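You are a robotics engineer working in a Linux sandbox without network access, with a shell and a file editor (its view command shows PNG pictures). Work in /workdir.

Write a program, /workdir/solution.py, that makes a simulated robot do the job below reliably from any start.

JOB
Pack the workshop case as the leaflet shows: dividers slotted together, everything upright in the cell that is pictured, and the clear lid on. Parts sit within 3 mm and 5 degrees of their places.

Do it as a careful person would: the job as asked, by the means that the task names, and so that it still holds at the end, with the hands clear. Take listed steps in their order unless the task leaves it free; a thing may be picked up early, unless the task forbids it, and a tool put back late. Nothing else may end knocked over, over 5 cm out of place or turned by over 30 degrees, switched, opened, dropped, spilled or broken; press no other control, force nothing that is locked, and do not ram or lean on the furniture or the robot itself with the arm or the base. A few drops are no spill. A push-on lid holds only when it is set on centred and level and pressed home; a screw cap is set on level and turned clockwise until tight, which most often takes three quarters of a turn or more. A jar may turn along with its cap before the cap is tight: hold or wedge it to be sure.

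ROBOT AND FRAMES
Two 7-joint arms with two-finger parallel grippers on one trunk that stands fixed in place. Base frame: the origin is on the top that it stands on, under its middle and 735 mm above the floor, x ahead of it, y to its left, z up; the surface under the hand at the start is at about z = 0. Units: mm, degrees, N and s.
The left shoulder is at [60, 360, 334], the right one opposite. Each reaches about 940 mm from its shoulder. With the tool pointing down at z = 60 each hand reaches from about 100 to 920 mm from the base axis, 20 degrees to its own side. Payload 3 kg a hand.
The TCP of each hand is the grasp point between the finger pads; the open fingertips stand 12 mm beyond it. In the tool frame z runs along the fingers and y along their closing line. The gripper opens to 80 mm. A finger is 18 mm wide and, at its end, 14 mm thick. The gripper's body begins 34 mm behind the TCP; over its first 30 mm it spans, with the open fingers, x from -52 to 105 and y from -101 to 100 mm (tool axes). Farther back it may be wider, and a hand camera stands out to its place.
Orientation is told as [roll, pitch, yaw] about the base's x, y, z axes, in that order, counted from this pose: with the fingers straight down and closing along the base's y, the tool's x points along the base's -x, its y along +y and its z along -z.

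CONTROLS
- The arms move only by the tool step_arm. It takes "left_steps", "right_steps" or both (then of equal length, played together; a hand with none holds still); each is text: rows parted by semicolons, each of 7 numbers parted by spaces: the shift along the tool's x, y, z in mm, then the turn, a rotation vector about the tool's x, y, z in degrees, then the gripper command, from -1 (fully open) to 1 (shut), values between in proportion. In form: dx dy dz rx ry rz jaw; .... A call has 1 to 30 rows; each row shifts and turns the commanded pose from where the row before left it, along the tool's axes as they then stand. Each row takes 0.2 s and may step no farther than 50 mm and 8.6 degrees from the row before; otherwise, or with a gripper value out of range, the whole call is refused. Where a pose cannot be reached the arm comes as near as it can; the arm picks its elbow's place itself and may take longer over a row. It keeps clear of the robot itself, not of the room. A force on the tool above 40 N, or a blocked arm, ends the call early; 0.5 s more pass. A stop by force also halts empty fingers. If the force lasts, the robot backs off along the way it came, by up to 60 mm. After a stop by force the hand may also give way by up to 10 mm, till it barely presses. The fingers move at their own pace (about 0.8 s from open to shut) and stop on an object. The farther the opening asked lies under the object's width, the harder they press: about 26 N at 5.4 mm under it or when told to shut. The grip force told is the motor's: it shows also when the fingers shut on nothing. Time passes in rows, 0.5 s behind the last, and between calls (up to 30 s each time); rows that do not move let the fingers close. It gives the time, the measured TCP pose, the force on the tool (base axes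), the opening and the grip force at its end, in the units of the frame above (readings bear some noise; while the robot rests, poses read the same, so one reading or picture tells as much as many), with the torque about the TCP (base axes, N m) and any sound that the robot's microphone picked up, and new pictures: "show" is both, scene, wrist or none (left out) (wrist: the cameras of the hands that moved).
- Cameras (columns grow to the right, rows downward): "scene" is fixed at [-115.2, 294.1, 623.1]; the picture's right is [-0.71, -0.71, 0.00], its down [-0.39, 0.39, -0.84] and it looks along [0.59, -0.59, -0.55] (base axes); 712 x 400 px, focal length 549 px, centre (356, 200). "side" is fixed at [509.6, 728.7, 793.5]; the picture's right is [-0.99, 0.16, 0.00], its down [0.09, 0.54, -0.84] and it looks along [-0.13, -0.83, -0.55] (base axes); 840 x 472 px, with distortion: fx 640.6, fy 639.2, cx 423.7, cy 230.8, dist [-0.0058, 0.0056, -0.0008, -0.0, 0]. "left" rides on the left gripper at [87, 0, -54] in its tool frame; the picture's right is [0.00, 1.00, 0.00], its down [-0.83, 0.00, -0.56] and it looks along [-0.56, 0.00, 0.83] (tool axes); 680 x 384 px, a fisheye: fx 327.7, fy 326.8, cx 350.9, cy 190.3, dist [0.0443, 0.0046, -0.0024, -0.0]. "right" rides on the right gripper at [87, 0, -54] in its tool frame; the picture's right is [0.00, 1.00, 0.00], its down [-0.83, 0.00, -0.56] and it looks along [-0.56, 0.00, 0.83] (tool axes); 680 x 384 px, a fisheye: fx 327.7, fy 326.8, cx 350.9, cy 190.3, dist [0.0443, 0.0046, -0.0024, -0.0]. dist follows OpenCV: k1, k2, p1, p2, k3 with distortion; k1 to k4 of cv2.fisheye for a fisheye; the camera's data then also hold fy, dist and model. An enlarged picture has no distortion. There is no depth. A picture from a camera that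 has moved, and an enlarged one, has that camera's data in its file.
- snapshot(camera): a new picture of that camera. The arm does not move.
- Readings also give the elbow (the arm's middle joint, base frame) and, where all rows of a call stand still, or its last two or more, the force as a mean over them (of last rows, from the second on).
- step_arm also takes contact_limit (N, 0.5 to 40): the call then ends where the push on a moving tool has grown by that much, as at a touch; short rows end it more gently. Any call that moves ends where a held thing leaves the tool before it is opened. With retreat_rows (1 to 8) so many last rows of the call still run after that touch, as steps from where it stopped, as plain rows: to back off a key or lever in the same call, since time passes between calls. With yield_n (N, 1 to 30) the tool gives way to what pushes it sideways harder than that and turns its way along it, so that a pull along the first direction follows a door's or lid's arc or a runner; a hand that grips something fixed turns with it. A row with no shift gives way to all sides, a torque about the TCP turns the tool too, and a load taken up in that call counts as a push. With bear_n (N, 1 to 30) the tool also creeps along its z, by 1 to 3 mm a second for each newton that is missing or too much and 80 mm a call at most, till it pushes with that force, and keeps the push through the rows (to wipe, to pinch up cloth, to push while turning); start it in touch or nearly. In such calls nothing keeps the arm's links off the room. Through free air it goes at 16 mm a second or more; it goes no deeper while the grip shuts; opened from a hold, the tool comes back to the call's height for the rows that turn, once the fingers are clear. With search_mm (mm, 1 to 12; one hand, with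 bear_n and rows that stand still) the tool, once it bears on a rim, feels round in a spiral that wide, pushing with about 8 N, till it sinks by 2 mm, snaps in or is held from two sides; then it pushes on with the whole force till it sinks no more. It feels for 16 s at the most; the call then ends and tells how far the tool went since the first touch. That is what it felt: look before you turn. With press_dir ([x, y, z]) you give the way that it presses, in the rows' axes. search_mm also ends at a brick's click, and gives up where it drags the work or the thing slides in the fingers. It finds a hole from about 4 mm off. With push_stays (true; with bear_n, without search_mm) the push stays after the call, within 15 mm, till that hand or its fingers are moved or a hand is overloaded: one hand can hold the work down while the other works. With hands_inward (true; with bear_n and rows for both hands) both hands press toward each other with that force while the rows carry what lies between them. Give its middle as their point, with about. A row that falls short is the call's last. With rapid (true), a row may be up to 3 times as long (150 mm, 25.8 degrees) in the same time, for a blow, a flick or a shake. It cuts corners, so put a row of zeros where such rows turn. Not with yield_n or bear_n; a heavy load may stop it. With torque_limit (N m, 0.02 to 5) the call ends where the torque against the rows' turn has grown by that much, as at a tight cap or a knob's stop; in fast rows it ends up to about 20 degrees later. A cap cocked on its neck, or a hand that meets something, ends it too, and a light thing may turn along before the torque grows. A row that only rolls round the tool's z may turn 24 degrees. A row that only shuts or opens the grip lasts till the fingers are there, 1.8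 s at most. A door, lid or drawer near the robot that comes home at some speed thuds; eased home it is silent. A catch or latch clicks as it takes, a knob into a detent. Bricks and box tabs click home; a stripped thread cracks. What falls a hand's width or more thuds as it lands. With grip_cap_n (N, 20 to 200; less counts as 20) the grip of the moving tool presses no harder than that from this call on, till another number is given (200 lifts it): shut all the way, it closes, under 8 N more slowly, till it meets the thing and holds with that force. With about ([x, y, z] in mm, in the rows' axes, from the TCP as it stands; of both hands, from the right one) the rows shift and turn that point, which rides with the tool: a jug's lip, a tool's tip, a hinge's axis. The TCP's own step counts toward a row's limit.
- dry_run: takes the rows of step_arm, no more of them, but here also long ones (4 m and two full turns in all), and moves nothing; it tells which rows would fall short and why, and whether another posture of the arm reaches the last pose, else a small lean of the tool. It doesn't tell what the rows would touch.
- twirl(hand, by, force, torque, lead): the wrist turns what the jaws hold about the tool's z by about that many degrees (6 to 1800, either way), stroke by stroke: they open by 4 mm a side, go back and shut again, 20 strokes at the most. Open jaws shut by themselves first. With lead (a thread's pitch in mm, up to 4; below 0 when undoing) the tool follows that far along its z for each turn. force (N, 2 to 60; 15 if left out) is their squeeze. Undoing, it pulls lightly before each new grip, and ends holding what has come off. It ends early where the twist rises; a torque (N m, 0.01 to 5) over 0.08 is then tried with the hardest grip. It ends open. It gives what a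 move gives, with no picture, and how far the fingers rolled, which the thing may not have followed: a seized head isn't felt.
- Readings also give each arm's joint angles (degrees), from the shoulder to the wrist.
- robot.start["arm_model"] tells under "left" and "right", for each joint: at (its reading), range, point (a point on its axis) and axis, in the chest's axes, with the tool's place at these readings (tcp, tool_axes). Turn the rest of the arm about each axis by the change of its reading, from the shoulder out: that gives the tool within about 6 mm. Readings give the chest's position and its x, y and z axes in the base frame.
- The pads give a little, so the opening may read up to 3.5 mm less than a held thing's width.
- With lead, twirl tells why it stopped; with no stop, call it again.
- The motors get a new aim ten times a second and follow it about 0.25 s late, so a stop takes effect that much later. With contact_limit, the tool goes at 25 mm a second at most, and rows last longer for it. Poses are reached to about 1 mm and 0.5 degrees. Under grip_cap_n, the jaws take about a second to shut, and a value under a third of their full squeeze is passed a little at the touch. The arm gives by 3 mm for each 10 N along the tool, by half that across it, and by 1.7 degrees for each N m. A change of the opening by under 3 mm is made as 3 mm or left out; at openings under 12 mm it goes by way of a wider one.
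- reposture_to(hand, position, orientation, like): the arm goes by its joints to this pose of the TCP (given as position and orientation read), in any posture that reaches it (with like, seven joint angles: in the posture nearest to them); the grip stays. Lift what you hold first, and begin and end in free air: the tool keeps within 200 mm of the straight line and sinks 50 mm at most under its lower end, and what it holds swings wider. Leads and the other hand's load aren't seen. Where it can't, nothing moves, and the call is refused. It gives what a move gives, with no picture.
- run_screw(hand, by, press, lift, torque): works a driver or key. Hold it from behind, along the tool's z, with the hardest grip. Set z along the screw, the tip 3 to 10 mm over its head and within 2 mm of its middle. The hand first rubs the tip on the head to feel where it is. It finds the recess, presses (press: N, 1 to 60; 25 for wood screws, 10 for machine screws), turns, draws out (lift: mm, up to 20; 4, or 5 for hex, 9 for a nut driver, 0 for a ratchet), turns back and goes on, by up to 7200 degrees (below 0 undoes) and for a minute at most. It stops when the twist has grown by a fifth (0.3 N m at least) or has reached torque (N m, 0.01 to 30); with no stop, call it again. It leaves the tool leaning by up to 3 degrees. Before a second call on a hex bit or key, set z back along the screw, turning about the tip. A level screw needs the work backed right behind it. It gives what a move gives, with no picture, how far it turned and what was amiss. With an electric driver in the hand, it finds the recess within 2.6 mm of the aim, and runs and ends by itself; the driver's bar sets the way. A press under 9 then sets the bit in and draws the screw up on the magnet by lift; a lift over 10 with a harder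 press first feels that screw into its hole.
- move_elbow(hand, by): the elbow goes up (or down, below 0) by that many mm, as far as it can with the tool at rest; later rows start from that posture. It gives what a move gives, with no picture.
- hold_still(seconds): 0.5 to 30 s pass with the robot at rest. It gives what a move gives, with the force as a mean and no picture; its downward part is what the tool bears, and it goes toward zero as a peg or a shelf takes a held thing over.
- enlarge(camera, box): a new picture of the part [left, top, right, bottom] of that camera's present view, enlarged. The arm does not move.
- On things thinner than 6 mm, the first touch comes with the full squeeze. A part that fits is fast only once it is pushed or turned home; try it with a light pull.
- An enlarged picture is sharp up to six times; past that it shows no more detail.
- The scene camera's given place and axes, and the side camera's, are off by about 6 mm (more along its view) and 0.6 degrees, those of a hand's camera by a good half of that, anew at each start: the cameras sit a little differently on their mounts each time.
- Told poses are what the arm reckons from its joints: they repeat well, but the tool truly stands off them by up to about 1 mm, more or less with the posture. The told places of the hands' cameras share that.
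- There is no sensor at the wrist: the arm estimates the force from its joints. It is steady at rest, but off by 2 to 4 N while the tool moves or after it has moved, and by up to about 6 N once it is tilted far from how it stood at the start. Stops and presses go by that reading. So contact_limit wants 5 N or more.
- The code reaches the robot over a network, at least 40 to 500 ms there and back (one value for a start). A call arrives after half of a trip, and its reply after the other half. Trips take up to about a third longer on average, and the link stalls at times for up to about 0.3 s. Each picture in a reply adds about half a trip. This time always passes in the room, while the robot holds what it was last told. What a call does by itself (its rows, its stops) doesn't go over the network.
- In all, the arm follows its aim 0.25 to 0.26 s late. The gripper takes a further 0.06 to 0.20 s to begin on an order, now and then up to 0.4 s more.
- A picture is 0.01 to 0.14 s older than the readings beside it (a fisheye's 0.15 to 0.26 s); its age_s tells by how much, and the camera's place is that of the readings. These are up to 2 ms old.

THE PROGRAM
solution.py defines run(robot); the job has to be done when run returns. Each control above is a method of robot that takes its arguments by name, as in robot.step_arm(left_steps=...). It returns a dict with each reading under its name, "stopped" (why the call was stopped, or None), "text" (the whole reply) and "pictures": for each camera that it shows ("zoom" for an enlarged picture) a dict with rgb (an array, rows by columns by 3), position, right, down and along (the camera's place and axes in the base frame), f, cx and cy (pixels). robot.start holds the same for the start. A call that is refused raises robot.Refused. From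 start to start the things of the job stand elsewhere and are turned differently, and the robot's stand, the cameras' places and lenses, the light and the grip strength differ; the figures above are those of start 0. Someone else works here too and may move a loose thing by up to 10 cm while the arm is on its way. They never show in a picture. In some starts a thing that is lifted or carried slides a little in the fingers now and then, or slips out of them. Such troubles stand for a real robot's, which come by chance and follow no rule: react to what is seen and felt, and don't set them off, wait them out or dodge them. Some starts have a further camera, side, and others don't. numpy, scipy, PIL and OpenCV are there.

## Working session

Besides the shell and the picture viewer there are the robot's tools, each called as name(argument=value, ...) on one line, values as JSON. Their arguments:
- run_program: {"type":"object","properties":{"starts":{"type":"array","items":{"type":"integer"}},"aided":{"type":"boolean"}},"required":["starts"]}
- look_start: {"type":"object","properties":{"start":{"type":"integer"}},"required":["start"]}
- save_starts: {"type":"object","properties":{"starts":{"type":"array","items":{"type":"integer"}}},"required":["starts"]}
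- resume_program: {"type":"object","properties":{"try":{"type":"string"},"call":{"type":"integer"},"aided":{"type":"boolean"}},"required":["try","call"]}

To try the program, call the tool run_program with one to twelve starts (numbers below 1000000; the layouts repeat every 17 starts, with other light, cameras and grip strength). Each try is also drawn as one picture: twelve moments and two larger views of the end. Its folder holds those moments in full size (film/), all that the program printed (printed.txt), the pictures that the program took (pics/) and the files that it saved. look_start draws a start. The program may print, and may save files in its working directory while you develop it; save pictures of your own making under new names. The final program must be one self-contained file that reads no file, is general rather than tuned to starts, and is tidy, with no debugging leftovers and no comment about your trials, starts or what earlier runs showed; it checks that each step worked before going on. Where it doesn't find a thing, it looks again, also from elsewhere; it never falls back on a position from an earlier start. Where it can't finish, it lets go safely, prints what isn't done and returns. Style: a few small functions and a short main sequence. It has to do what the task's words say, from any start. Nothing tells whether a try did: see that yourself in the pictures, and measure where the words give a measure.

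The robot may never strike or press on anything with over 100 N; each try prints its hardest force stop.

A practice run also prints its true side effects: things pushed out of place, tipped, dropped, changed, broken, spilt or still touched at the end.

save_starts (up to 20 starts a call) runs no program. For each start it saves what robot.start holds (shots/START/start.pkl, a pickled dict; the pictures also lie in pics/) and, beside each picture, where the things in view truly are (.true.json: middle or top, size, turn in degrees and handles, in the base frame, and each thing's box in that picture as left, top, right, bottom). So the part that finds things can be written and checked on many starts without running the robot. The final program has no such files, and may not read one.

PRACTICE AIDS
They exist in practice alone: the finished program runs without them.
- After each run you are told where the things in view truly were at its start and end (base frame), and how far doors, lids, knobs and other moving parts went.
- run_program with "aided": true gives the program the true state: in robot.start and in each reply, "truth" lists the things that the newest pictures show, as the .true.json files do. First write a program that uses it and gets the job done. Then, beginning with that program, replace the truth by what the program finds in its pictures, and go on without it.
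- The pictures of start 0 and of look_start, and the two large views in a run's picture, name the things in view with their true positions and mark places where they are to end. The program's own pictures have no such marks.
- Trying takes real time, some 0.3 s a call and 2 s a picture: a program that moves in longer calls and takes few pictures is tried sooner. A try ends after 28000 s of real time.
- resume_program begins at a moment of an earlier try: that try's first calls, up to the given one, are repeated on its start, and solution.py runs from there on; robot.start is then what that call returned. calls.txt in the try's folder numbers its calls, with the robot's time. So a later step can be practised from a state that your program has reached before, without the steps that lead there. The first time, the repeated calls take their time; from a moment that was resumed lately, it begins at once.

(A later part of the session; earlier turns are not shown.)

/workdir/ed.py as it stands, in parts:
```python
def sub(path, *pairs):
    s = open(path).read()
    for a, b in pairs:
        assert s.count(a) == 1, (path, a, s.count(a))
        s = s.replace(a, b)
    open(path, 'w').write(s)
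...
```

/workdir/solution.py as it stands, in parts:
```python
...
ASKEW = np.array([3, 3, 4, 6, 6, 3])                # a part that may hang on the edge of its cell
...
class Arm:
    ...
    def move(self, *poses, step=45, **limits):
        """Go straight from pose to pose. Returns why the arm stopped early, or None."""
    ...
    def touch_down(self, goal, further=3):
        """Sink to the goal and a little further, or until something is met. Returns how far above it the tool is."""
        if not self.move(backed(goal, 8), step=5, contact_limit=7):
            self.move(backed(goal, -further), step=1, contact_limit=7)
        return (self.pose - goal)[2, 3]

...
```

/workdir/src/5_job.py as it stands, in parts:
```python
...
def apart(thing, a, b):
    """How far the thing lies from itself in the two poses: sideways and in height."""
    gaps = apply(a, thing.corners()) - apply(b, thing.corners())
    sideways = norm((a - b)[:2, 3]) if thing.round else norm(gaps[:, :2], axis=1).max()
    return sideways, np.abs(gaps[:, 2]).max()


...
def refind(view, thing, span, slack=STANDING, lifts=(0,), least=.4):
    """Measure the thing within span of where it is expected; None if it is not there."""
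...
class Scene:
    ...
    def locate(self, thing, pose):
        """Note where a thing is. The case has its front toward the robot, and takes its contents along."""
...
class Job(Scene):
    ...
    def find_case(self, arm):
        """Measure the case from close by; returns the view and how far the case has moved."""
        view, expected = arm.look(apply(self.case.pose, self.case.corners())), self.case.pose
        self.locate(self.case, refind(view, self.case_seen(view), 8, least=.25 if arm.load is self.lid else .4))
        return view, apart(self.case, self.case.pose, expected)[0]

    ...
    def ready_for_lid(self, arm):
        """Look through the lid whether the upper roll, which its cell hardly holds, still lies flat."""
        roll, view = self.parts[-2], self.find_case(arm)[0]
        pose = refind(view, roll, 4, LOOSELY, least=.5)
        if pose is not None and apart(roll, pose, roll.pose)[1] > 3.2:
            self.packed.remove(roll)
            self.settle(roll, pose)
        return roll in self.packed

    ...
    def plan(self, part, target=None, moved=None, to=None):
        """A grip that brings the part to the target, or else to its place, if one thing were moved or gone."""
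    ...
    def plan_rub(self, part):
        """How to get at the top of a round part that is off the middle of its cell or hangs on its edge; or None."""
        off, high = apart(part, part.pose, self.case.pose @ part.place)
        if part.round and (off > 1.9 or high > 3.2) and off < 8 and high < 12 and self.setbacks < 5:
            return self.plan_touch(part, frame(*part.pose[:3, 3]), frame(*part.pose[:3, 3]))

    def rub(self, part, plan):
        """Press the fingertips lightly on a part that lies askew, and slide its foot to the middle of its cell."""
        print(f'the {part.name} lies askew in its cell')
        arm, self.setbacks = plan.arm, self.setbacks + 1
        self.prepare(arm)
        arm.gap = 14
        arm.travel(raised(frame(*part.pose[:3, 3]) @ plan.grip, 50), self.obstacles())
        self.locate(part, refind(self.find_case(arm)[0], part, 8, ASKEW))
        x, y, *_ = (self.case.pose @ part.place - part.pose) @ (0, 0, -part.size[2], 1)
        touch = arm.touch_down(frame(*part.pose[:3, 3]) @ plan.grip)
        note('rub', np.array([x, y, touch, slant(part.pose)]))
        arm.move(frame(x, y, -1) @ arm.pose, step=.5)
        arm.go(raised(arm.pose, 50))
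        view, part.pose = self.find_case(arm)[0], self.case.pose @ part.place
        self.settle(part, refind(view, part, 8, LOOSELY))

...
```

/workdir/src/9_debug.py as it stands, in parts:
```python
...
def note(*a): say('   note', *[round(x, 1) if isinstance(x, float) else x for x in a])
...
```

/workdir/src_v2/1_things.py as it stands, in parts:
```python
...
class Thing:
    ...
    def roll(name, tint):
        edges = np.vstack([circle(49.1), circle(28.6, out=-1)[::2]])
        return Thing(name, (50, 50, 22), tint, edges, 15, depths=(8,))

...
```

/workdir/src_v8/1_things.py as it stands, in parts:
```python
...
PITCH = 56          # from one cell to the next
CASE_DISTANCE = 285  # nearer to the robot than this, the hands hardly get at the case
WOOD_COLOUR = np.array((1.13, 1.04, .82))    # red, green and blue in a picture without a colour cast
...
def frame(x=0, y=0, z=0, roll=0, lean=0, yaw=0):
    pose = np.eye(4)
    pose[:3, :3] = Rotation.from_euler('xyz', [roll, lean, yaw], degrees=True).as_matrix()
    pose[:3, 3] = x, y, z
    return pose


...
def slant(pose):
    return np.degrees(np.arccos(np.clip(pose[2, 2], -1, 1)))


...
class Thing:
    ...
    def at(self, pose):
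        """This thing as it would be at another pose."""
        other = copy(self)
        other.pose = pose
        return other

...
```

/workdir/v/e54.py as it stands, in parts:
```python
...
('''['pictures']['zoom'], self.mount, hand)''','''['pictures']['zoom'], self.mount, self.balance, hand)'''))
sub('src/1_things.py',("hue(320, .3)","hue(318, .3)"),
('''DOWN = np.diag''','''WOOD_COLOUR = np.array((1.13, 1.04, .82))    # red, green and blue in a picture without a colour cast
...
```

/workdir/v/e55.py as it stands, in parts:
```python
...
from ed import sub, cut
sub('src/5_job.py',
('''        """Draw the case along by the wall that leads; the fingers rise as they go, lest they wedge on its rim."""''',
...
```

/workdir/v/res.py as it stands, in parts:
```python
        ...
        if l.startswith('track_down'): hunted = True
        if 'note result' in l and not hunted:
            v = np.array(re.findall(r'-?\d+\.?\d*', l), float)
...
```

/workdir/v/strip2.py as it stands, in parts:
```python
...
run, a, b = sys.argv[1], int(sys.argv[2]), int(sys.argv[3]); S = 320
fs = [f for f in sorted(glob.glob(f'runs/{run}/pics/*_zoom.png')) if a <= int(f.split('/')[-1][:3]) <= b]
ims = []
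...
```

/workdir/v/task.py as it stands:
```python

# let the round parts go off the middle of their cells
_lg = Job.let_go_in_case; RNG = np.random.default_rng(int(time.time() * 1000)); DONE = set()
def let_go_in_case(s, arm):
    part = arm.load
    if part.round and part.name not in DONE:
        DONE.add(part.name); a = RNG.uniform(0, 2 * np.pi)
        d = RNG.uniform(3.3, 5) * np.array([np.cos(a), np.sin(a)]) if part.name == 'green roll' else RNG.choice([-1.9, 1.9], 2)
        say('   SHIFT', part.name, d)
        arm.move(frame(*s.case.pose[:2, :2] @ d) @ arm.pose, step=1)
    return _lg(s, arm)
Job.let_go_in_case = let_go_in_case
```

run_program(starts=[0,1,2,3,4,5,7,18], aided=true)

```text
start 0: the program ran to its end; ended at 939 s after 538 calls; force stops 0; side effects: none; picture: runs/063_start0/film.png
truly, at the start (base frame, mm): workshop case middle [307.0, -370.0, 25.0], turned -90.0 degrees; long divider middle [402.0, -205.0, 22.0], turned 0.0 degrees; short divider middle [457.0, -155.0, 22.0], turned 0.0 degrees; short divider middle [457.0, -105.0, 22.0], turned 0.0 degrees; short divider middle [322.0, -155.0, 22.0], turned 0.0 degrees; pink note cube middle [492.0, -550.0, 31.0], turned -90.0 degrees; yellow note cube middle [327.0, -632.0, 31.0], turned -90.0 degrees; green note cube middle [242.0, -550.0, 31.0], turned -90.0 degrees; blue note cube middle [492.0, -632.0, 31.0], turned -90.0 degrees; pin tub middle [409.0, -632.0, 31.0], turned -90.0 degrees; timer middle [327.0, -550.0, 28.0], turned -90.0 degrees; magnet tub middle [232.0, -102.0, 31.0], turned -90.0 degrees; red sticker roll middle [409.0, -550.0, 19.0], turned -90.0 degrees; green sticker roll middle [242.0, -632.0, 19.0], turned -90.0 degrees;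 clear lid middle [467.0, -370.0, 37.0], turned -90.0 degrees; blue ink cartridge middle [487.0, 15.0, 60.0], turned -90.0 degrees
truly, at the end (base frame, mm): workshop case middle [305.0, -370.0, 25.0], turned -91.0 degrees; long divider middle [305.0, -370.0, 28.0], turned -91.0 degrees; short divider middle [306.0, -314.0, 28.0], turned -1.0 degrees; short divider middle [304.0, -426.0, 28.0], turned -1.0 degrees; short divider middle [305.0, -370.0, 28.0], turned -1.0 degrees; pink note cube middle [336.0, -286.0, 37.0], turned -91.0 degrees; yellow note cube middle [335.0, -343.0, 37.0], turned -91.0 degrees; green note cube middle [332.0, -398.0, 37.0], turned -91.0 degrees; blue note cube middle [330.0, -454.0, 37.0], turned 178.0 degrees; pin tub middle [281.0, -284.0, 37.0], turned -127.0 degrees; timer middle [279.0, -341.0, 34.0], turned -92.0 degrees; magnet tub middle [273.0, -452.0, 37.0], turned -88.0 degrees; red sticker roll middle [277.0, -397.0, 25.0], turned -91.0 degrees; green sticker roll middle [276.0, -397.0, 47.0], turned -123.0 degrees; clear lid middle [305.0, -370.0, 63.0], turned -91.0 degrees; red barrel middle [487.0, 265.0, 55.0], turned -90.0 degrees
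the blue cube is not where it was looked for
the pin tub lies askew in its cell
the red roll lies askew in its cell
the right arm did not get where it should: stopped in row 2 (right hand): the held thing left the tool; the commanded pose is now the measured one
the magnet tub has left the hand
the magnet tub lies askew in its cell
the green roll lies askew in its cell
The case is packed and its lid is on.

start 1: the program ran to its end; ended at 1053 s after 601 calls; force stops 0; side effects: none; picture: runs/063_start1/film.png
truly, at the start (base frame, mm): workshop case middle [250.0, -363.0, 25.0], turned -89.0 degrees; long divider middle [343.0, -197.0, 22.0], turned 1.0 degrees; short divider middle [397.0, -146.0, 22.0], turned 1.0 degrees; short divider middle [396.0, -96.0, 22.0], turned 1.0 degrees; short divider middle [262.0, -148.0, 22.0], turned 1.0 degrees; pink note cube middle [437.0, -541.0, 31.0], turned -89.0 degrees; yellow note cube middle [273.0, -625.0, 31.0], turned -89.0 degrees; green note cube middle [187.0, -544.0, 31.0], turned -89.0 degrees; blue note cube middle [438.0, -623.0, 31.0], turned -89.0 degrees; pin tub middle [355.0, -624.0, 31.0], turned -89.0 degrees; timer middle [272.0, -543.0, 28.0], turned -89.0 degrees; magnet tub middle [171.0, -96.0, 31.0], turned -89.0 degrees; red sticker roll middle [354.0, -542.0, 19.0], turned -89.0 degrees; green sticker roll middle [188.0, -626.0, 19.0], turned -89.0 degrees; clear lid middle [410.0, -361.0, 37.0], turned -89.0 degrees; blue ink cartridge middle [487.0, 15.0, 60.0], turned -90.0 degrees
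truly, at the end (base frame, mm): workshop case middle [270.0, -365.0, 25.0], turned -89.0 degrees; long divider middle [270.0, -365.0, 28.0], turned -89.0 degrees; short divider middle [269.0, -309.0, 28.0], turned 1.0 degrees; short divider middle [271.0, -422.0, 28.0], turned 1.0 degrees; short divider middle [270.0, -365.0, 28.0], turned 1.0 degrees; pink note cube middle [297.0, -280.0, 37.0], turned -89.0 degrees; yellow note cube middle [297.0, -336.0, 37.0], turned -178.0 degrees; green note cube middle [298.0, -393.0, 37.0], turned -89.0 degrees; blue note cube middle [300.0, -449.0, 37.0], turned 92.0 degrees; pin tub middle [239.0, -282.0, 37.0], turned -119.0 degrees; timer middle [240.0, -337.0, 34.0], turned -89.0 degrees; magnet tub middle [242.0, -450.0, 37.0], turned -89.0 degrees; red sticker roll middle [241.0, -395.0, 25.0], turned -88.0 degrees; green sticker roll middle [241.0, -396.0, 47.0], turned -98.0 degrees; clear lid middle [270.0, -366.0, 63.0], turned -89.0 degrees; red barrel middle [487.0, 265.0, 55.0], turned -90.0 degrees
the right arm did not get where it should: stopped in row 2 (right hand): the held thing left the tool; the commanded pose is now the measured one
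the pink cube has left the hand
the yellow cube is not where it was looked for
the pin tub lies askew in its cell
the pin tub lies askew in its cell
the pin tub lies askew in its cell
the magnet tub lies askew in its cell
the magnet tub lies askew in its cell
the magnet tub lies askew in its cell
the magnet tub lies askew in its cell
the green roll lies askew in its cell
The case is packed and its lid is on.

start 2: the program ran to its end; ended at 847 s after 529 calls; force stops 0; side effects: none; picture: runs/063_start2/film.png
truly, at the start (base frame, mm): workshop case middle [287.0, -369.0, 25.0], turned -89.0 degrees; long divider middle [379.0, -203.0, 22.0], turned 1.0 degrees; short divider middle [433.0, -152.0, 22.0], turned 1.0 degrees; short divider middle [432.0, -102.0, 22.0], turned 1.0 degrees; short divider middle [298.0, -154.0, 22.0], turned 1.0 degrees; pink note cube middle [475.0, -546.0, 31.0], turned -89.0 degrees; yellow note cube middle [312.0, -631.0, 31.0], turned -89.0 degrees; green note cube middle [225.0, -550.0, 31.0], turned -89.0 degrees; blue note cube middle [477.0, -628.0, 31.0], turned -89.0 degrees; pin tub middle [394.0, -629.0, 31.0], turned -89.0 degrees; timer middle [310.0, -549.0, 28.0], turned -89.0 degrees; magnet tub middle [207.0, -103.0, 31.0], turned -89.0 degrees; red sticker roll middle [392.0, -547.0, 19.0], turned -89.0 degrees; green sticker roll middle [227.0, -632.0, 19.0], turned -89.0 degrees; clear lid middle [447.0, -366.0, 37.0], turned -89.0 degrees; blue ink cartridge middle [487.0, 15.0, 60.0], turned -90.0 degrees
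truly, at the end (base frame, mm): workshop case middle [285.0, -370.0, 25.0], turned -89.0 degrees; long divider middle [286.0, -370.0, 28.0], turned -89.0 degrees; short divider middle [286.0, -370.0, 28.0], turned 1.0 degrees; short divider middle [286.0, -427.0, 28.0], turned 1.0 degrees; short divider middle [285.0, -314.0, 28.0], turned 1.0 degrees; pink note cube middle [312.0, -286.0, 37.0], turned -89.0 degrees; yellow note cube middle [313.0, -342.0, 37.0], turned -179.0 degrees; green note cube middle [314.0, -398.0, 37.0], turned -89.0 degrees; blue note cube middle [315.0, -454.0, 37.0], turned 91.0 degrees; pin tub middle [256.0, -286.0, 37.0], turned -119.0 degrees; timer middle [257.0, -342.0, 34.0], turned -89.0 degrees; magnet tub middle [259.0, -454.0, 37.0], turned -92.0 degrees; red sticker roll middle [256.0, -398.0, 25.0], turned -89.0 degrees; green sticker roll middle [258.0, -399.0, 47.0], turned -92.0 degrees; clear lid middle [286.0, -371.0, 63.0], turned -89.0 degrees; red barrel middle [487.0, 265.0, 55.0], turned -90.0 degrees
the pin tub lies askew in its cell
the pin tub lies askew in its cell
the magnet tub lies askew in its cell
the magnet tub lies askew in its cell
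the magnet tub lies askew in its cell
the magnet tub lies askew in its cell
the green roll lies askew in its cell
the green roll lies askew in its cell
The case is packed and its lid is on.

start 3: the program ran to its end; ended at 726 s after 508 calls; force stops 0; side effects: none; picture: runs/063_start3/film.png
truly, at the start (base frame, mm): workshop case middle [298.0, -374.0, 25.0], turned -88.0 degrees; long divider middle [389.0, -207.0, 22.0], turned 2.0 degrees; short divider middle [442.0, -155.0, 22.0], turned 2.0 degrees; short divider middle [441.0, -105.0, 22.0], turned 2.0 degrees; short divider middle [307.0, -159.0, 22.0], turned 2.0 degrees; pink note cube middle [488.0, -549.0, 31.0], turned -88.0 degrees; yellow note cube middle [326.0, -636.0, 31.0], turned -88.0 degrees; green note cube middle [238.0, -556.0, 31.0], turned -88.0 degrees; blue note cube middle [490.0, -631.0, 31.0], turned -88.0 degrees; pin tub middle [407.0, -633.0, 31.0], turned -88.0 degrees; timer middle [323.0, -554.0, 28.0], turned -88.0 degrees; magnet tub middle [216.0, -109.0, 31.0], turned -88.0 degrees; red sticker roll middle [405.0, -551.0, 19.0], turned -88.0 degrees; green sticker roll middle [241.0, -638.0, 19.0], turned -88.0 degrees; clear lid middle [458.0, -370.0, 37.0], turned -88.0 degrees; blue ink cartridge middle [487.0, 15.0, 60.0], turned -90.0 degrees
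truly, at the end (base frame, mm): workshop case middle [299.0, -377.0, 25.0], turned -89.0 degrees; long divider middle [299.0, -377.0, 28.0], turned -89.0 degrees; short divider middle [301.0, -432.0, 28.0], turned 1.0 degrees; short divider middle [298.0, -376.0, 28.0], turned 1.0 degrees; short divider middle [298.0, -321.0, 28.0], turned 2.0 degrees; pink note cube middle [324.0, -292.0, 37.0], turned -88.0 degrees; yellow note cube middle [325.0, -349.0, 37.0], turned -179.0 degrees; green note cube middle [327.0, -404.0, 37.0], turned -88.0 degrees; blue note cube middle [329.0, -460.0, 37.0], turned 1.0 degrees; pin tub middle [267.0, -293.0, 37.0], turned -132.0 degrees; timer middle [270.0, -349.0, 34.0], turned -88.0 degrees; magnet tub middle [273.0, -461.0, 37.0], turned -117.0 degrees; red sticker roll middle [271.0, -404.0, 25.0], turned -88.0 degrees; green sticker roll middle [271.0, -404.0, 47.0], turned -114.0 degrees; clear lid middle [298.0, -376.0, 63.0], turned -89.0 degrees; red barrel middle [487.0, 265.0, 55.0], turned -90.0 degrees
the pin tub lies askew in its cell
the magnet tub is not where it was looked for
the magnet tub lies askew in its cell
the magnet tub lies askew in its cell
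the green roll lies askew in its cell
The case is packed and its lid is on.

start 4: the program ran to its end; ended at 737 s after 506 calls; force stops 0; side effects: none; picture: runs/063_start4/film.png
truly, at the start (base frame, mm): workshop case middle [263.0, -375.0, 25.0], turned -88.0 degrees; long divider middle [353.0, -207.0, 22.0], turned 2.0 degrees; short divider middle [407.0, -156.0, 22.0], turned 2.0 degrees; short divider middle [406.0, -106.0, 22.0], turned 2.0 degrees; short divider middle [272.0, -160.0, 22.0], turned 2.0 degrees; pink note cube middle [453.0, -550.0, 31.0], turned -88.0 degrees; yellow note cube middle [291.0, -636.0, 31.0], turned -88.0 degrees; green note cube middle [204.0, -557.0, 31.0], turned -88.0 degrees; blue note cube middle [456.0, -631.0, 31.0], turned -88.0 degrees; pin tub middle [373.0, -634.0, 31.0], turned -88.0 degrees; timer middle [289.0, -554.0, 28.0], turned -88.0 degrees; magnet tub middle [181.0, -109.0, 31.0], turned -88.0 degrees; red sticker roll middle [370.0, -552.0, 19.0], turned -88.0 degrees; green sticker roll middle [206.0, -639.0, 19.0], turned -88.0 degrees; clear lid middle [423.0, -370.0, 37.0], turned -88.0 degrees; blue ink cartridge middle [487.0, 15.0, 60.0], turned -90.0 degrees
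truly, at the end (base frame, mm): workshop case middle [283.0, -374.0, 25.0], turned -89.0 degrees; long divider middle [284.0, -374.0, 28.0], turned -89.0 degrees; short divider middle [283.0, -374.0, 28.0], turned 1.0 degrees; short divider middle [285.0, -430.0, 28.0], turned 1.0 degrees; short divider middle [283.0, -318.0, 28.0], turned 1.0 degrees; pink note cube middle [309.0, -289.0, 37.0], turned -89.0 degrees; yellow note cube middle [311.0, -347.0, 37.0], turned -178.0 degrees; green note cube middle [313.0, -401.0, 37.0], turned -89.0 degrees; blue note cube middle [313.0, -458.0, 37.0], turned 91.0 degrees; pin tub middle [255.0, -291.0, 37.0], turned -117.0 degrees; timer middle [254.0, -346.0, 34.0], turned -89.0 degrees; magnet tub middle [259.0, -458.0, 37.0], turned -88.0 degrees; red sticker roll middle [254.0, -402.0, 25.0], turned -88.0 degrees; green sticker roll middle [255.0, -401.0, 47.0], turned -90.0 degrees; clear lid middle [283.0, -374.0, 63.0], turned -89.0 degrees; red barrel middle [487.0, 265.0, 55.0], turned -90.0 degrees
the pin tub lies askew in its cell
the magnet tub lies askew in its cell
the magnet tub lies askew in its cell
the green roll lies askew in its cell
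The case is packed and its lid is on.

start 5: the program ran to its end; ended at 755 s after 501 calls; force stops 0; side effects: none; picture: runs/063_start5/film.png
truly, at the start (base frame, mm): workshop case middle [290.0, -375.0, 25.0], turned -89.0 degrees; long divider middle [382.0, -208.0, 22.0], turned 1.0 degrees; short divider middle [436.0, -157.0, 22.0], turned 1.0 degrees; short divider middle [435.0, -107.0, 22.0], turned 1.0 degrees; short divider middle [301.0, -159.0, 22.0], turned 1.0 degrees; pink note cube middle [478.0, -551.0, 31.0], turned -89.0 degrees; yellow note cube middle [314.0, -636.0, 31.0], turned -89.0 degrees; green note cube middle [228.0, -556.0, 31.0], turned -89.0 degrees; blue note cube middle [479.0, -633.0, 31.0], turned -89.0 degrees; pin tub middle [396.0, -635.0, 31.0], turned -89.0 degrees; timer middle [313.0, -554.0, 28.0], turned -89.0 degrees; magnet tub middle [210.0, -108.0, 31.0], turned -89.0 degrees; red sticker roll middle [395.0, -553.0, 19.0], turned -89.0 degrees; green sticker roll middle [229.0, -638.0, 19.0], turned -89.0 degrees; clear lid middle [450.0, -372.0, 37.0], turned -89.0 degrees; blue ink cartridge middle [487.0, 15.0, 60.0], turned -90.0 degrees
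truly, at the end (base frame, mm): workshop case middle [290.0, -375.0, 25.0], turned -89.0 degrees; long divider middle [290.0, -375.0, 28.0], turned -89.0 degrees; short divider middle [290.0, -375.0, 28.0], turned 1.0 degrees; short divider middle [289.0, -319.0, 28.0], turned 1.0 degrees; short divider middle [291.0, -431.0, 28.0], turned 1.0 degrees; pink note cube middle [317.0, -291.0, 37.0], turned -89.0 degrees; yellow note cube middle [317.0, -346.0, 37.0], turned -179.0 degrees; green note cube middle [318.0, -402.0, 37.0], turned -89.0 degrees; blue note cube middle [318.0, -457.0, 37.0], turned -179.0 degrees; pin tub middle [261.0, -291.0, 37.0], turned -116.0 degrees; timer middle [261.0, -347.0, 34.0], turned -89.0 degrees; magnet tub middle [263.0, -458.0, 37.0], turned -77.0 degrees; red sticker roll middle [261.0, -405.0, 25.0], turned -86.0 degrees; green sticker roll middle [261.0, -403.0, 47.0], turned -87.0 degrees; clear lid middle [290.0, -374.0, 63.0], turned -89.0 degrees; red barrel middle [487.0, 265.0, 55.0], turned -90.0 degrees
the blue cube is not where it was looked for
the pin tub lies askew in its cell
the magnet tub lies askew in its cell
the magnet tub lies askew in its cell
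the green roll lies askew in its cell
the green roll lies askew in its cell
The case is packed and its lid is on.

start 7: the program ran to its end; ended at 876 s after 563 calls; force stops 0; side effects: none; picture: runs/063_start7/film.png
truly, at the start (base frame, mm): workshop case middle [307.0, -370.0, 25.0], turned -90.0 degrees; long divider middle [402.0, -205.0, 22.0], turned 0.0 degrees; short divider middle [457.0, -155.0, 22.0], turned 0.0 degrees; short divider middle [457.0, -105.0, 22.0], turned 0.0 degrees; short divider middle [322.0, -155.0, 22.0], turned 0.0 degrees; pink note cube middle [492.0, -550.0, 31.0], turned -90.0 degrees; yellow note cube middle [327.0, -632.0, 31.0], turned -90.0 degrees; green note cube middle [242.0, -550.0, 31.0], turned -90.0 degrees; blue note cube middle [492.0, -632.0, 31.0], turned -90.0 degrees; pin tub middle [409.0, -632.0, 31.0], turned -90.0 degrees; timer middle [327.0, -550.0, 28.0], turned -90.0 degrees; magnet tub middle [232.0, -102.0, 31.0], turned -90.0 degrees; red sticker roll middle [409.0, -550.0, 19.0], turned -90.0 degrees; green sticker roll middle [242.0, -632.0, 19.0], turned -90.0 degrees; clear lid middle [467.0, -370.0, 37.0], turned -90.0 degrees; blue ink cartridge middle [487.0, 15.0, 60.0], turned -90.0 degrees
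truly, at the end (base frame, mm): workshop case middle [305.0, -370.0, 25.0], turned -90.0 degrees; long divider middle [305.0, -370.0, 28.0], turned -90.0 degrees; short divider middle [305.0, -314.0, 28.0], turned 0.0 degrees; short divider middle [305.0, -426.0, 28.0], turned 0.0 degrees; short divider middle [305.0, -370.0, 28.0], turned 0.0 degrees; pink note cube middle [333.0, -286.0, 37.0], turned -90.0 degrees; yellow note cube middle [334.0, -342.0, 37.0], turned -90.0 degrees; green note cube middle [333.0, -398.0, 37.0], turned -90.0 degrees; blue note cube middle [333.0, -453.0, 37.0], turned 0.0 degrees; pin tub middle [278.0, -285.0, 37.0], turned -135.0 degrees; timer middle [277.0, -342.0, 34.0], turned -90.0 degrees; magnet tub middle [275.0, -456.0, 37.0], turned -88.0 degrees; red sticker roll middle [275.0, -399.0, 25.0], turned -90.0 degrees; green sticker roll middle [276.0, -399.0, 47.0], turned -126.0 degrees; clear lid middle [305.0, -370.0, 63.0], turned -90.0 degrees; red barrel middle [487.0, 265.0, 55.0], turned -90.0 degrees
the right arm did not get where it should: stopped in row 2 (right hand): the held thing left the tool; the commanded pose is now the measured one
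the pink cube has left the hand
the green cube has left the hand
the pin tub lies askew in its cell
the magnet tub lies askew in its cell
The case is packed and its lid is on.

start 18: the program ran to its end; ended at 852 s after 560 calls; force stops 0; side effects: none; picture: runs/063_start18/film.png
truly, at the start (base frame, mm): workshop case middle [250.0, -363.0, 25.0], turned -89.0 degrees; long divider middle [343.0, -197.0, 22.0], turned 1.0 degrees; short divider middle [397.0, -146.0, 22.0], turned 1.0 degrees; short divider middle [396.0, -96.0, 22.0], turned 1.0 degrees; short divider middle [262.0, -148.0, 22.0], turned 1.0 degrees; pink note cube middle [437.0, -541.0, 31.0], turned -89.0 degrees; yellow note cube middle [273.0, -625.0, 31.0], turned -89.0 degrees; green note cube middle [187.0, -544.0, 31.0], turned -89.0 degrees; blue note cube middle [438.0, -623.0, 31.0], turned -89.0 degrees; pin tub middle [355.0, -624.0, 31.0], turned -89.0 degrees; timer middle [272.0, -543.0, 28.0], turned -89.0 degrees; magnet tub middle [171.0, -96.0, 31.0], turned -89.0 degrees; red sticker roll middle [354.0, -542.0, 19.0], turned -89.0 degrees; green sticker roll middle [188.0, -626.0, 19.0], turned -89.0 degrees; clear lid middle [410.0, -361.0, 37.0], turned -89.0 degrees; blue ink cartridge middle [487.0, 15.0, 60.0], turned -90.0 degrees
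truly, at the end (base frame, mm): workshop case middle [268.0, -363.0, 25.0], turned -89.0 degrees; long divider middle [269.0, -363.0, 28.0], turned -89.0 degrees; short divider middle [269.0, -362.0, 28.0], turned 1.0 degrees; short divider middle [270.0, -418.0, 28.0], turned 1.0 degrees; short divider middle [268.0, -306.0, 28.0], turned 1.0 degrees; pink note cube middle [296.0, -278.0, 37.0], turned -89.0 degrees; yellow note cube middle [296.0, -335.0, 37.0], turned -179.0 degrees; green note cube middle [296.0, -391.0, 37.0], turned -89.0 degrees; blue note cube middle [298.0, -446.0, 37.0], turned 91.0 degrees; pin tub middle [240.0, -278.0, 37.0], turned -121.0 degrees; timer middle [239.0, -335.0, 34.0], turned -89.0 degrees; magnet tub middle [242.0, -448.0, 37.0], turned -89.0 degrees; red sticker roll middle [240.0, -392.0, 25.0], turned -89.0 degrees; green sticker roll middle [240.0, -390.0, 47.0], turned -90.0 degrees; clear lid middle [269.0, -363.0, 63.0], turned -89.0 degrees; red barrel middle [487.0, 265.0, 55.0], turned -90.0 degrees
the right arm did not get where it should: stopped in row 2 (right hand): the held thing left the tool; the commanded pose is now the measured one
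the green cube has left the hand
the magnet tub lies askew in its cell
the green roll lies askew in its cell
the green roll lies askew in its cell
The case is packed and its lid is on.
```

```bash
cd /workdir && for s in 0 1 2 3 4 5 7 18; do echo "== $s"; awk '/SHIFT/ {p=1} /^pick/ {p=0} p' runs/063_start$s/log.txt | grep "SHIFT\|note result\|note rub\|TROUBLE\|^track" | sed -E 's/ +/ /g; s/\[ /[/g; s/ \]/]/g; s/note result/R/; s/note rub/rub/; s/(\.[0-9])[0-9]/\1/g' | tr '\n' ' ' | sed 's/ SHIFT/\n/g' | cut -c1-260; echo; done
```

```text
== 0

 pin tub [-1.9 -1.9]  R [-1.3 -2.5 0.2 0.5]  rub [2.5 -1.4 0.0 0.4]  R [-1.0 -1.1 -0. 0.3] 
 red roll [1.9 1.9]  R [1.3 1.7 -0.2 1.6]  rub [-1.4 1.1 0.3 0.7]  R [0.5 1.2 -0. 1.3] 
 magnet tub [1.9 1.9]  R [1.9 0.5 0.4 0.8]  rub [-0.4 2.8 0.5 1.2]  R [-0.1 0.8 -0. 0.9] 
 green roll [-3.8 0.4]  R [-2.5 0.7 0.4 6.1]  rub [-1.0 -5.3 2.1 7.3]  R [-0.2 0.1 -0. 0.5] 

== 1

 pin tub [-1.9 -1.9]  R [-1.3 -2.5 -0.1 0.4]  rub [0.0 -4.3 -0.3 5.1]  R [2.1 -3.1 0. 2.4]  rub [0.9 0.8 -1.1 2.8]  R [0.7 -1.9 -0. 1.0]  rub [0.0 0.0 -0.3 2.5]  R [0.7 -1.6 0. 1.0] 
 red roll [1.9 -1.9]  R [1.5 -1.0 0.1 0.4] 
 magnet tub [1.9 -1.9]  R [2.3 -2.4 -0.0 0.3]  rub [-1.9 1.4 0.0 6.2]  R [2.0 -2.4 -0. 0.7]  rub [-2.1 3.5 0.3 7.1]  R [-0.6 -2.8 0. 0.9]  rub [-4.0 1.0 0.6 9.7]  R [-0.3 -2.3 -0. 0.5]  rub [2.9 -1.0 -0.5 1.1]  R [0.2 -1.1 0. 0.4] 
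 green roll [-2.3 -2.7]  R [-0.2 -0.1 -0.0 4.9]  rub [2.3 -2.3 -2.3 9.1]  R [-0.9 -1.1 0. 0.7] 

== 2

 pin tub [1.9 -1.9]  R [2.5 -2.6 -0.3 0.9]  rub [3.1 3.6 -0.3 1.5]  R [1.8 -1.9 -0. 0.4]  rub [2.0 3.0 0.0 1.3]  R [-0.6 -0.4 -0. 1.1] 
 red roll [1.9 -1.9]  R [-0.8 -1.2 -0.0 0.9] 
 magnet tub [-1.9 1.9]  R [-1.7 1.0 0.1 0.5]  rub [0.4 -0.9 -1.0 2.2]  R [-1.8 1.0 0.0 1.3]  rub [0.7 -0.4 -1.8 3.0]  R [-1.0 2.3 0.0 1.]  rub [-2.0 -0.2 -0.0 1.2]  R [-0.6 1.8 0.0 0.9]  rub [-1.6 0.6 0.5 1.8]  R [-1.1 1.0 0.0 0.8] 
 green roll [-1.5 4.5]  R [-0.7 2.3 0.0 4.4]  rub [-5.0 -0.7 -0.1 7.6]  R [-0.0 0.7 -0.0 5.5]  rub [-4.0 -0.2 -0.0 8.4]  R [0.1 0.3 -0. 0.1] 

== 3

 pin tub [-1.9 -1.9]  R [-1.1 -2.4 -0.1 0.3]  rub [2.1 -2.1 0.7 1.0]  R [-0.5 -1.1 -0. 0.3] 
 red roll [-1.9 -1.9]  R [-1.3 -0.5 -0.0 1.0] 
 magnet tub [-1.9 1.9]  R [-1.6 1.5 -0.3 0.3]  rub [-1.1 -0.7 0.4 1.4]  R [-1.5 1.5 -0. 0.6]  rub [-1.3 -1.1 0.8 0.7]  R [-0.6 0.2 0. 0.9] 
 green roll [-3.5 -3.0]  R [-0.7 -0.0 0.0 5.2]  rub [2.5 -2.6 -0.5 8.7]  R [-1.2 -0.6 -0. 0.3] 

== 4

 pin tub [1.9 1.9]  R [1.1 2.5 0.0 0.4]  rub [-2.2 0.8 0.8 0.5]  R [0.7 1.6 -0. 0.4] 
 red roll [-1.9 -1.9]  R [-1.3 -1.2 -0.2 1.2] 
 magnet tub [-1.9 1.9]  R [-1.6 2.3 0.0 0.3]  rub [-1.1 -1.1 0.2 1.9]  R [-1.5 2.1 0.0 0.8]  rub [-1.1 -1. 0.5 1.6]  R [-0.7 1.7 0.0 0.8] 
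 green roll [-4.5 0.0]  R [-1.9 -0.4 0.1 4.1]  rub [0.4 -4.4 3.4 7.4]  R [-1.2 -0.4 0. 0.5] 

== 5

 pin tub [1.9 1.9]  R [2.1 0.4 -0.0 0.8]  rub [-1.4 2.8 -0.2 2.0]  R [0.2 0.2 -0. 0.6] 
 red roll [1.9 1.9]  R [1.4 -1.2 -0.1 0.8] 
 magnet tub [-1.9 -1.9]  R [-2.0 -2.0 0.1 1.1]  rub [3.2 -0.7 -0.3 2.2]  R [-2.3 -0.6 0. 0.7]  rub [1.5 -1.1 -0.5 2.2]  R [-1.5 0.4 0.0 1.0] 
 green roll [0.3 -3.6]  R [0.0 -1.5 -0.0 4.1]  rub [3.4 -0.1 0.7 5.2]  R [0.2 0.1 -0.0 3.5]  rub [2.2 -0.0 -0.0 5.6]  R [-0.0 -0.6 -0. 0.3] 

== 7

 pin tub [1.9 1.9]  R [1.5 2.7 0.3 0.8]  rub [-3.1 1.8 0.6 0.6]  R [-0.3 1.3 -0. 0.2] 
 red roll [1.9 -1.9]  R [1.4 -1.1 -0.2 1.2] 
 magnet tub [1.9 -1.9]  R [0.9 -2.5 -0.1 0.4]  rub [3.3 1.6 -0.2 1.3]  R [0.4 -1.5 0. 0.7] 
 green roll [1.4 -3.8]  R [1.1 -1.3 0.0 0.2] 

== 18

 pin tub [-1.9 1.9]  R [-0.7 0.6 -0.0 0.6] 
 red roll [1.9 -1.9]  R [0.8 -1.1 -0.1 1.4] 
 magnet tub [1.9 -1.9]  R [2.3 -1.1 -0.1 0.6]  rub [1.6 2.4 0.0 0.9]  R [0.8 -0.0 0. 0.7] 
 green roll [-1.8 -4.0]  R [-1.2 -2.1 0.0 4.3]  rub [4.6 -0.8 0.0 7.7]  R [-1.2 -0.4 -0.0 3.0] 
```

```bash
cd /workdir && for s in 0 1 2 3 4 5 7 18; do awk '/^put_in.*lid/ {p=1} /^set_down|^rub/ {p=0} p' runs/063_start$s/log.txt | grep "fit.*green roll" | sed -E 's/.* d \[/[/; s/ +/ /g' | tr '\n' '|'; echo; done; cat > /tmp/e4.py <<'EOF'
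import sys; sys.path.insert(0, '.')
from ed import sub
sub('src/5_job.py',
("apart(roll, pose, roll.pose)[1] > 3.2:", "apart(roll, pose, roll.pose)[1] > HANGING:"),
("(off > 1.9 or high > 3.2)", "(off > 1.9 or high > HANGING)"),
("""        self.locate(part, refind(self.find_case(arm)[0], part, 8, ASKEW))
        x, y, *_ = (self.case.pose @ part.place - part.pose) @ (0, 0, -part.size[2], 1)
        touch = arm.touch_down(frame(*part.pose[:3, 3]) @ plan.grip)
        note('rub', np.array([x, y, touch, slant(part.pose)]))
        arm.move(frame(x, y, -1) @ arm.pose, step=.5)
""", """        view, seat = self.find_case(arm)[0], self.case.pose @ part.place
        hangs = apart(part, part.pose, seat)[1] > HANGING
        self.locate(part, refind(view, part, 8, ASKEW) if hangs else refind(view, part.at(seat), 8))
        way = (seat - part.pose)[:2] @ (0, 0, -part.size[2], 1)
        arm.touch_down(frame(*part.pose[:3, 3]) @ plan.grip)
        note('rub', np.array([*way, slant(part.pose)]))
        arm.move(frame(*way * (1 + 1.2 / norm(way)), -1) @ arm.pose, step=.5)    # the part lags behind the hand
"""))
sub('src/1_things.py', ("""CASE_DISTANCE = 285""", """HANGING = 2.5       # a round part that is seen higher in its cell than this hangs on the edge
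CASE_DISTANCE = 285"""))
EOF
python3 /tmp/e4.py; cat src/[1-5]_*.py src/9_debug.py v/task.py > solution.py && python3 -m py_compile solution.py; python3 v/strip2.py 055_start633 1 200 v/a.png; cat runs/055_start633/printed.txt; ls runs/055_start633/pics/*.png | sed 's/.*\///; s/_zoom.png//' | head -70 | tr '\n' ' '
```

```text
[-0.12 -0.26 -0.57 0.3 -0.31 0. ] sup 0.85 score 0.25 TRUE [276.0, -397.0] top 58.0 yaw -123.0 tilt 0|
[-0.2 -0.06 -0.32 0.14 -0.73 0.01] sup 0.94 score 0.24 TRUE [241.0, -392.0] top 58.0 yaw -90.0 tilt 0|
[-0.21 -0.28 -0.69 0.15 -0.49 0.01] sup 0.96 score 0.25 TRUE [258.0, -399.0] top 58.0 yaw -92.0 tilt 0|
[-0.1 -0.24 -0.19 0.71 -0.81 0. ] sup 0.85 score 0.25 TRUE [271.0, -404.0] top 58.0 yaw -114.0 tilt 0|
[-0.08 -0.23 -0.07 0.42 -0.15 0. ] sup 0.83 score 0.22 TRUE [255.0, -401.0] top 58.0 yaw -90.0 tilt 0|
[ 0. -0.03 -0.04 0.11 -0.15 0. ] sup 0.92 score 0.23 TRUE [261.0, -403.0] top 58.0 yaw -87.0 tilt 0|
[-0.22 0. -0.32 0.16 -0.22 0.01] sup 0.95 score 0.24 TRUE [275.0, -399.0] top 58.0 yaw -126.0 tilt 0|
[-0.01 -0.24 2.89 -3.84 -0.27 0.02] sup 0.94 score 0.26 TRUE [239.0, -390.0] top 64.0 yaw -90.0 tilt 7|[-0.08 -0.28 -0.18 0.42 -0.59 0.01] sup 0.97 score 0.27 TRUE [240.0, -390.0] top 58.0 yaw -90.0 tilt 0|
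the case is not where it was looked for
the case has been moved
the long divider does not go in
The case is packed and its lid is on.
000_left.png 000_right.png 000_scene.png 000_side.png 007 011 015 019 022 026 029 033 042 045 049 053 059 066 069 073 078 091 093 101 103 110 113 117 123 125 129 131 138 141 144 146 165 167 170 173 192 194 197 199 219 221 224 226 244 248 251 256 266 268 272 274 285 290 300 302 305 307 319 322 333 335 338 340 352 355 
```

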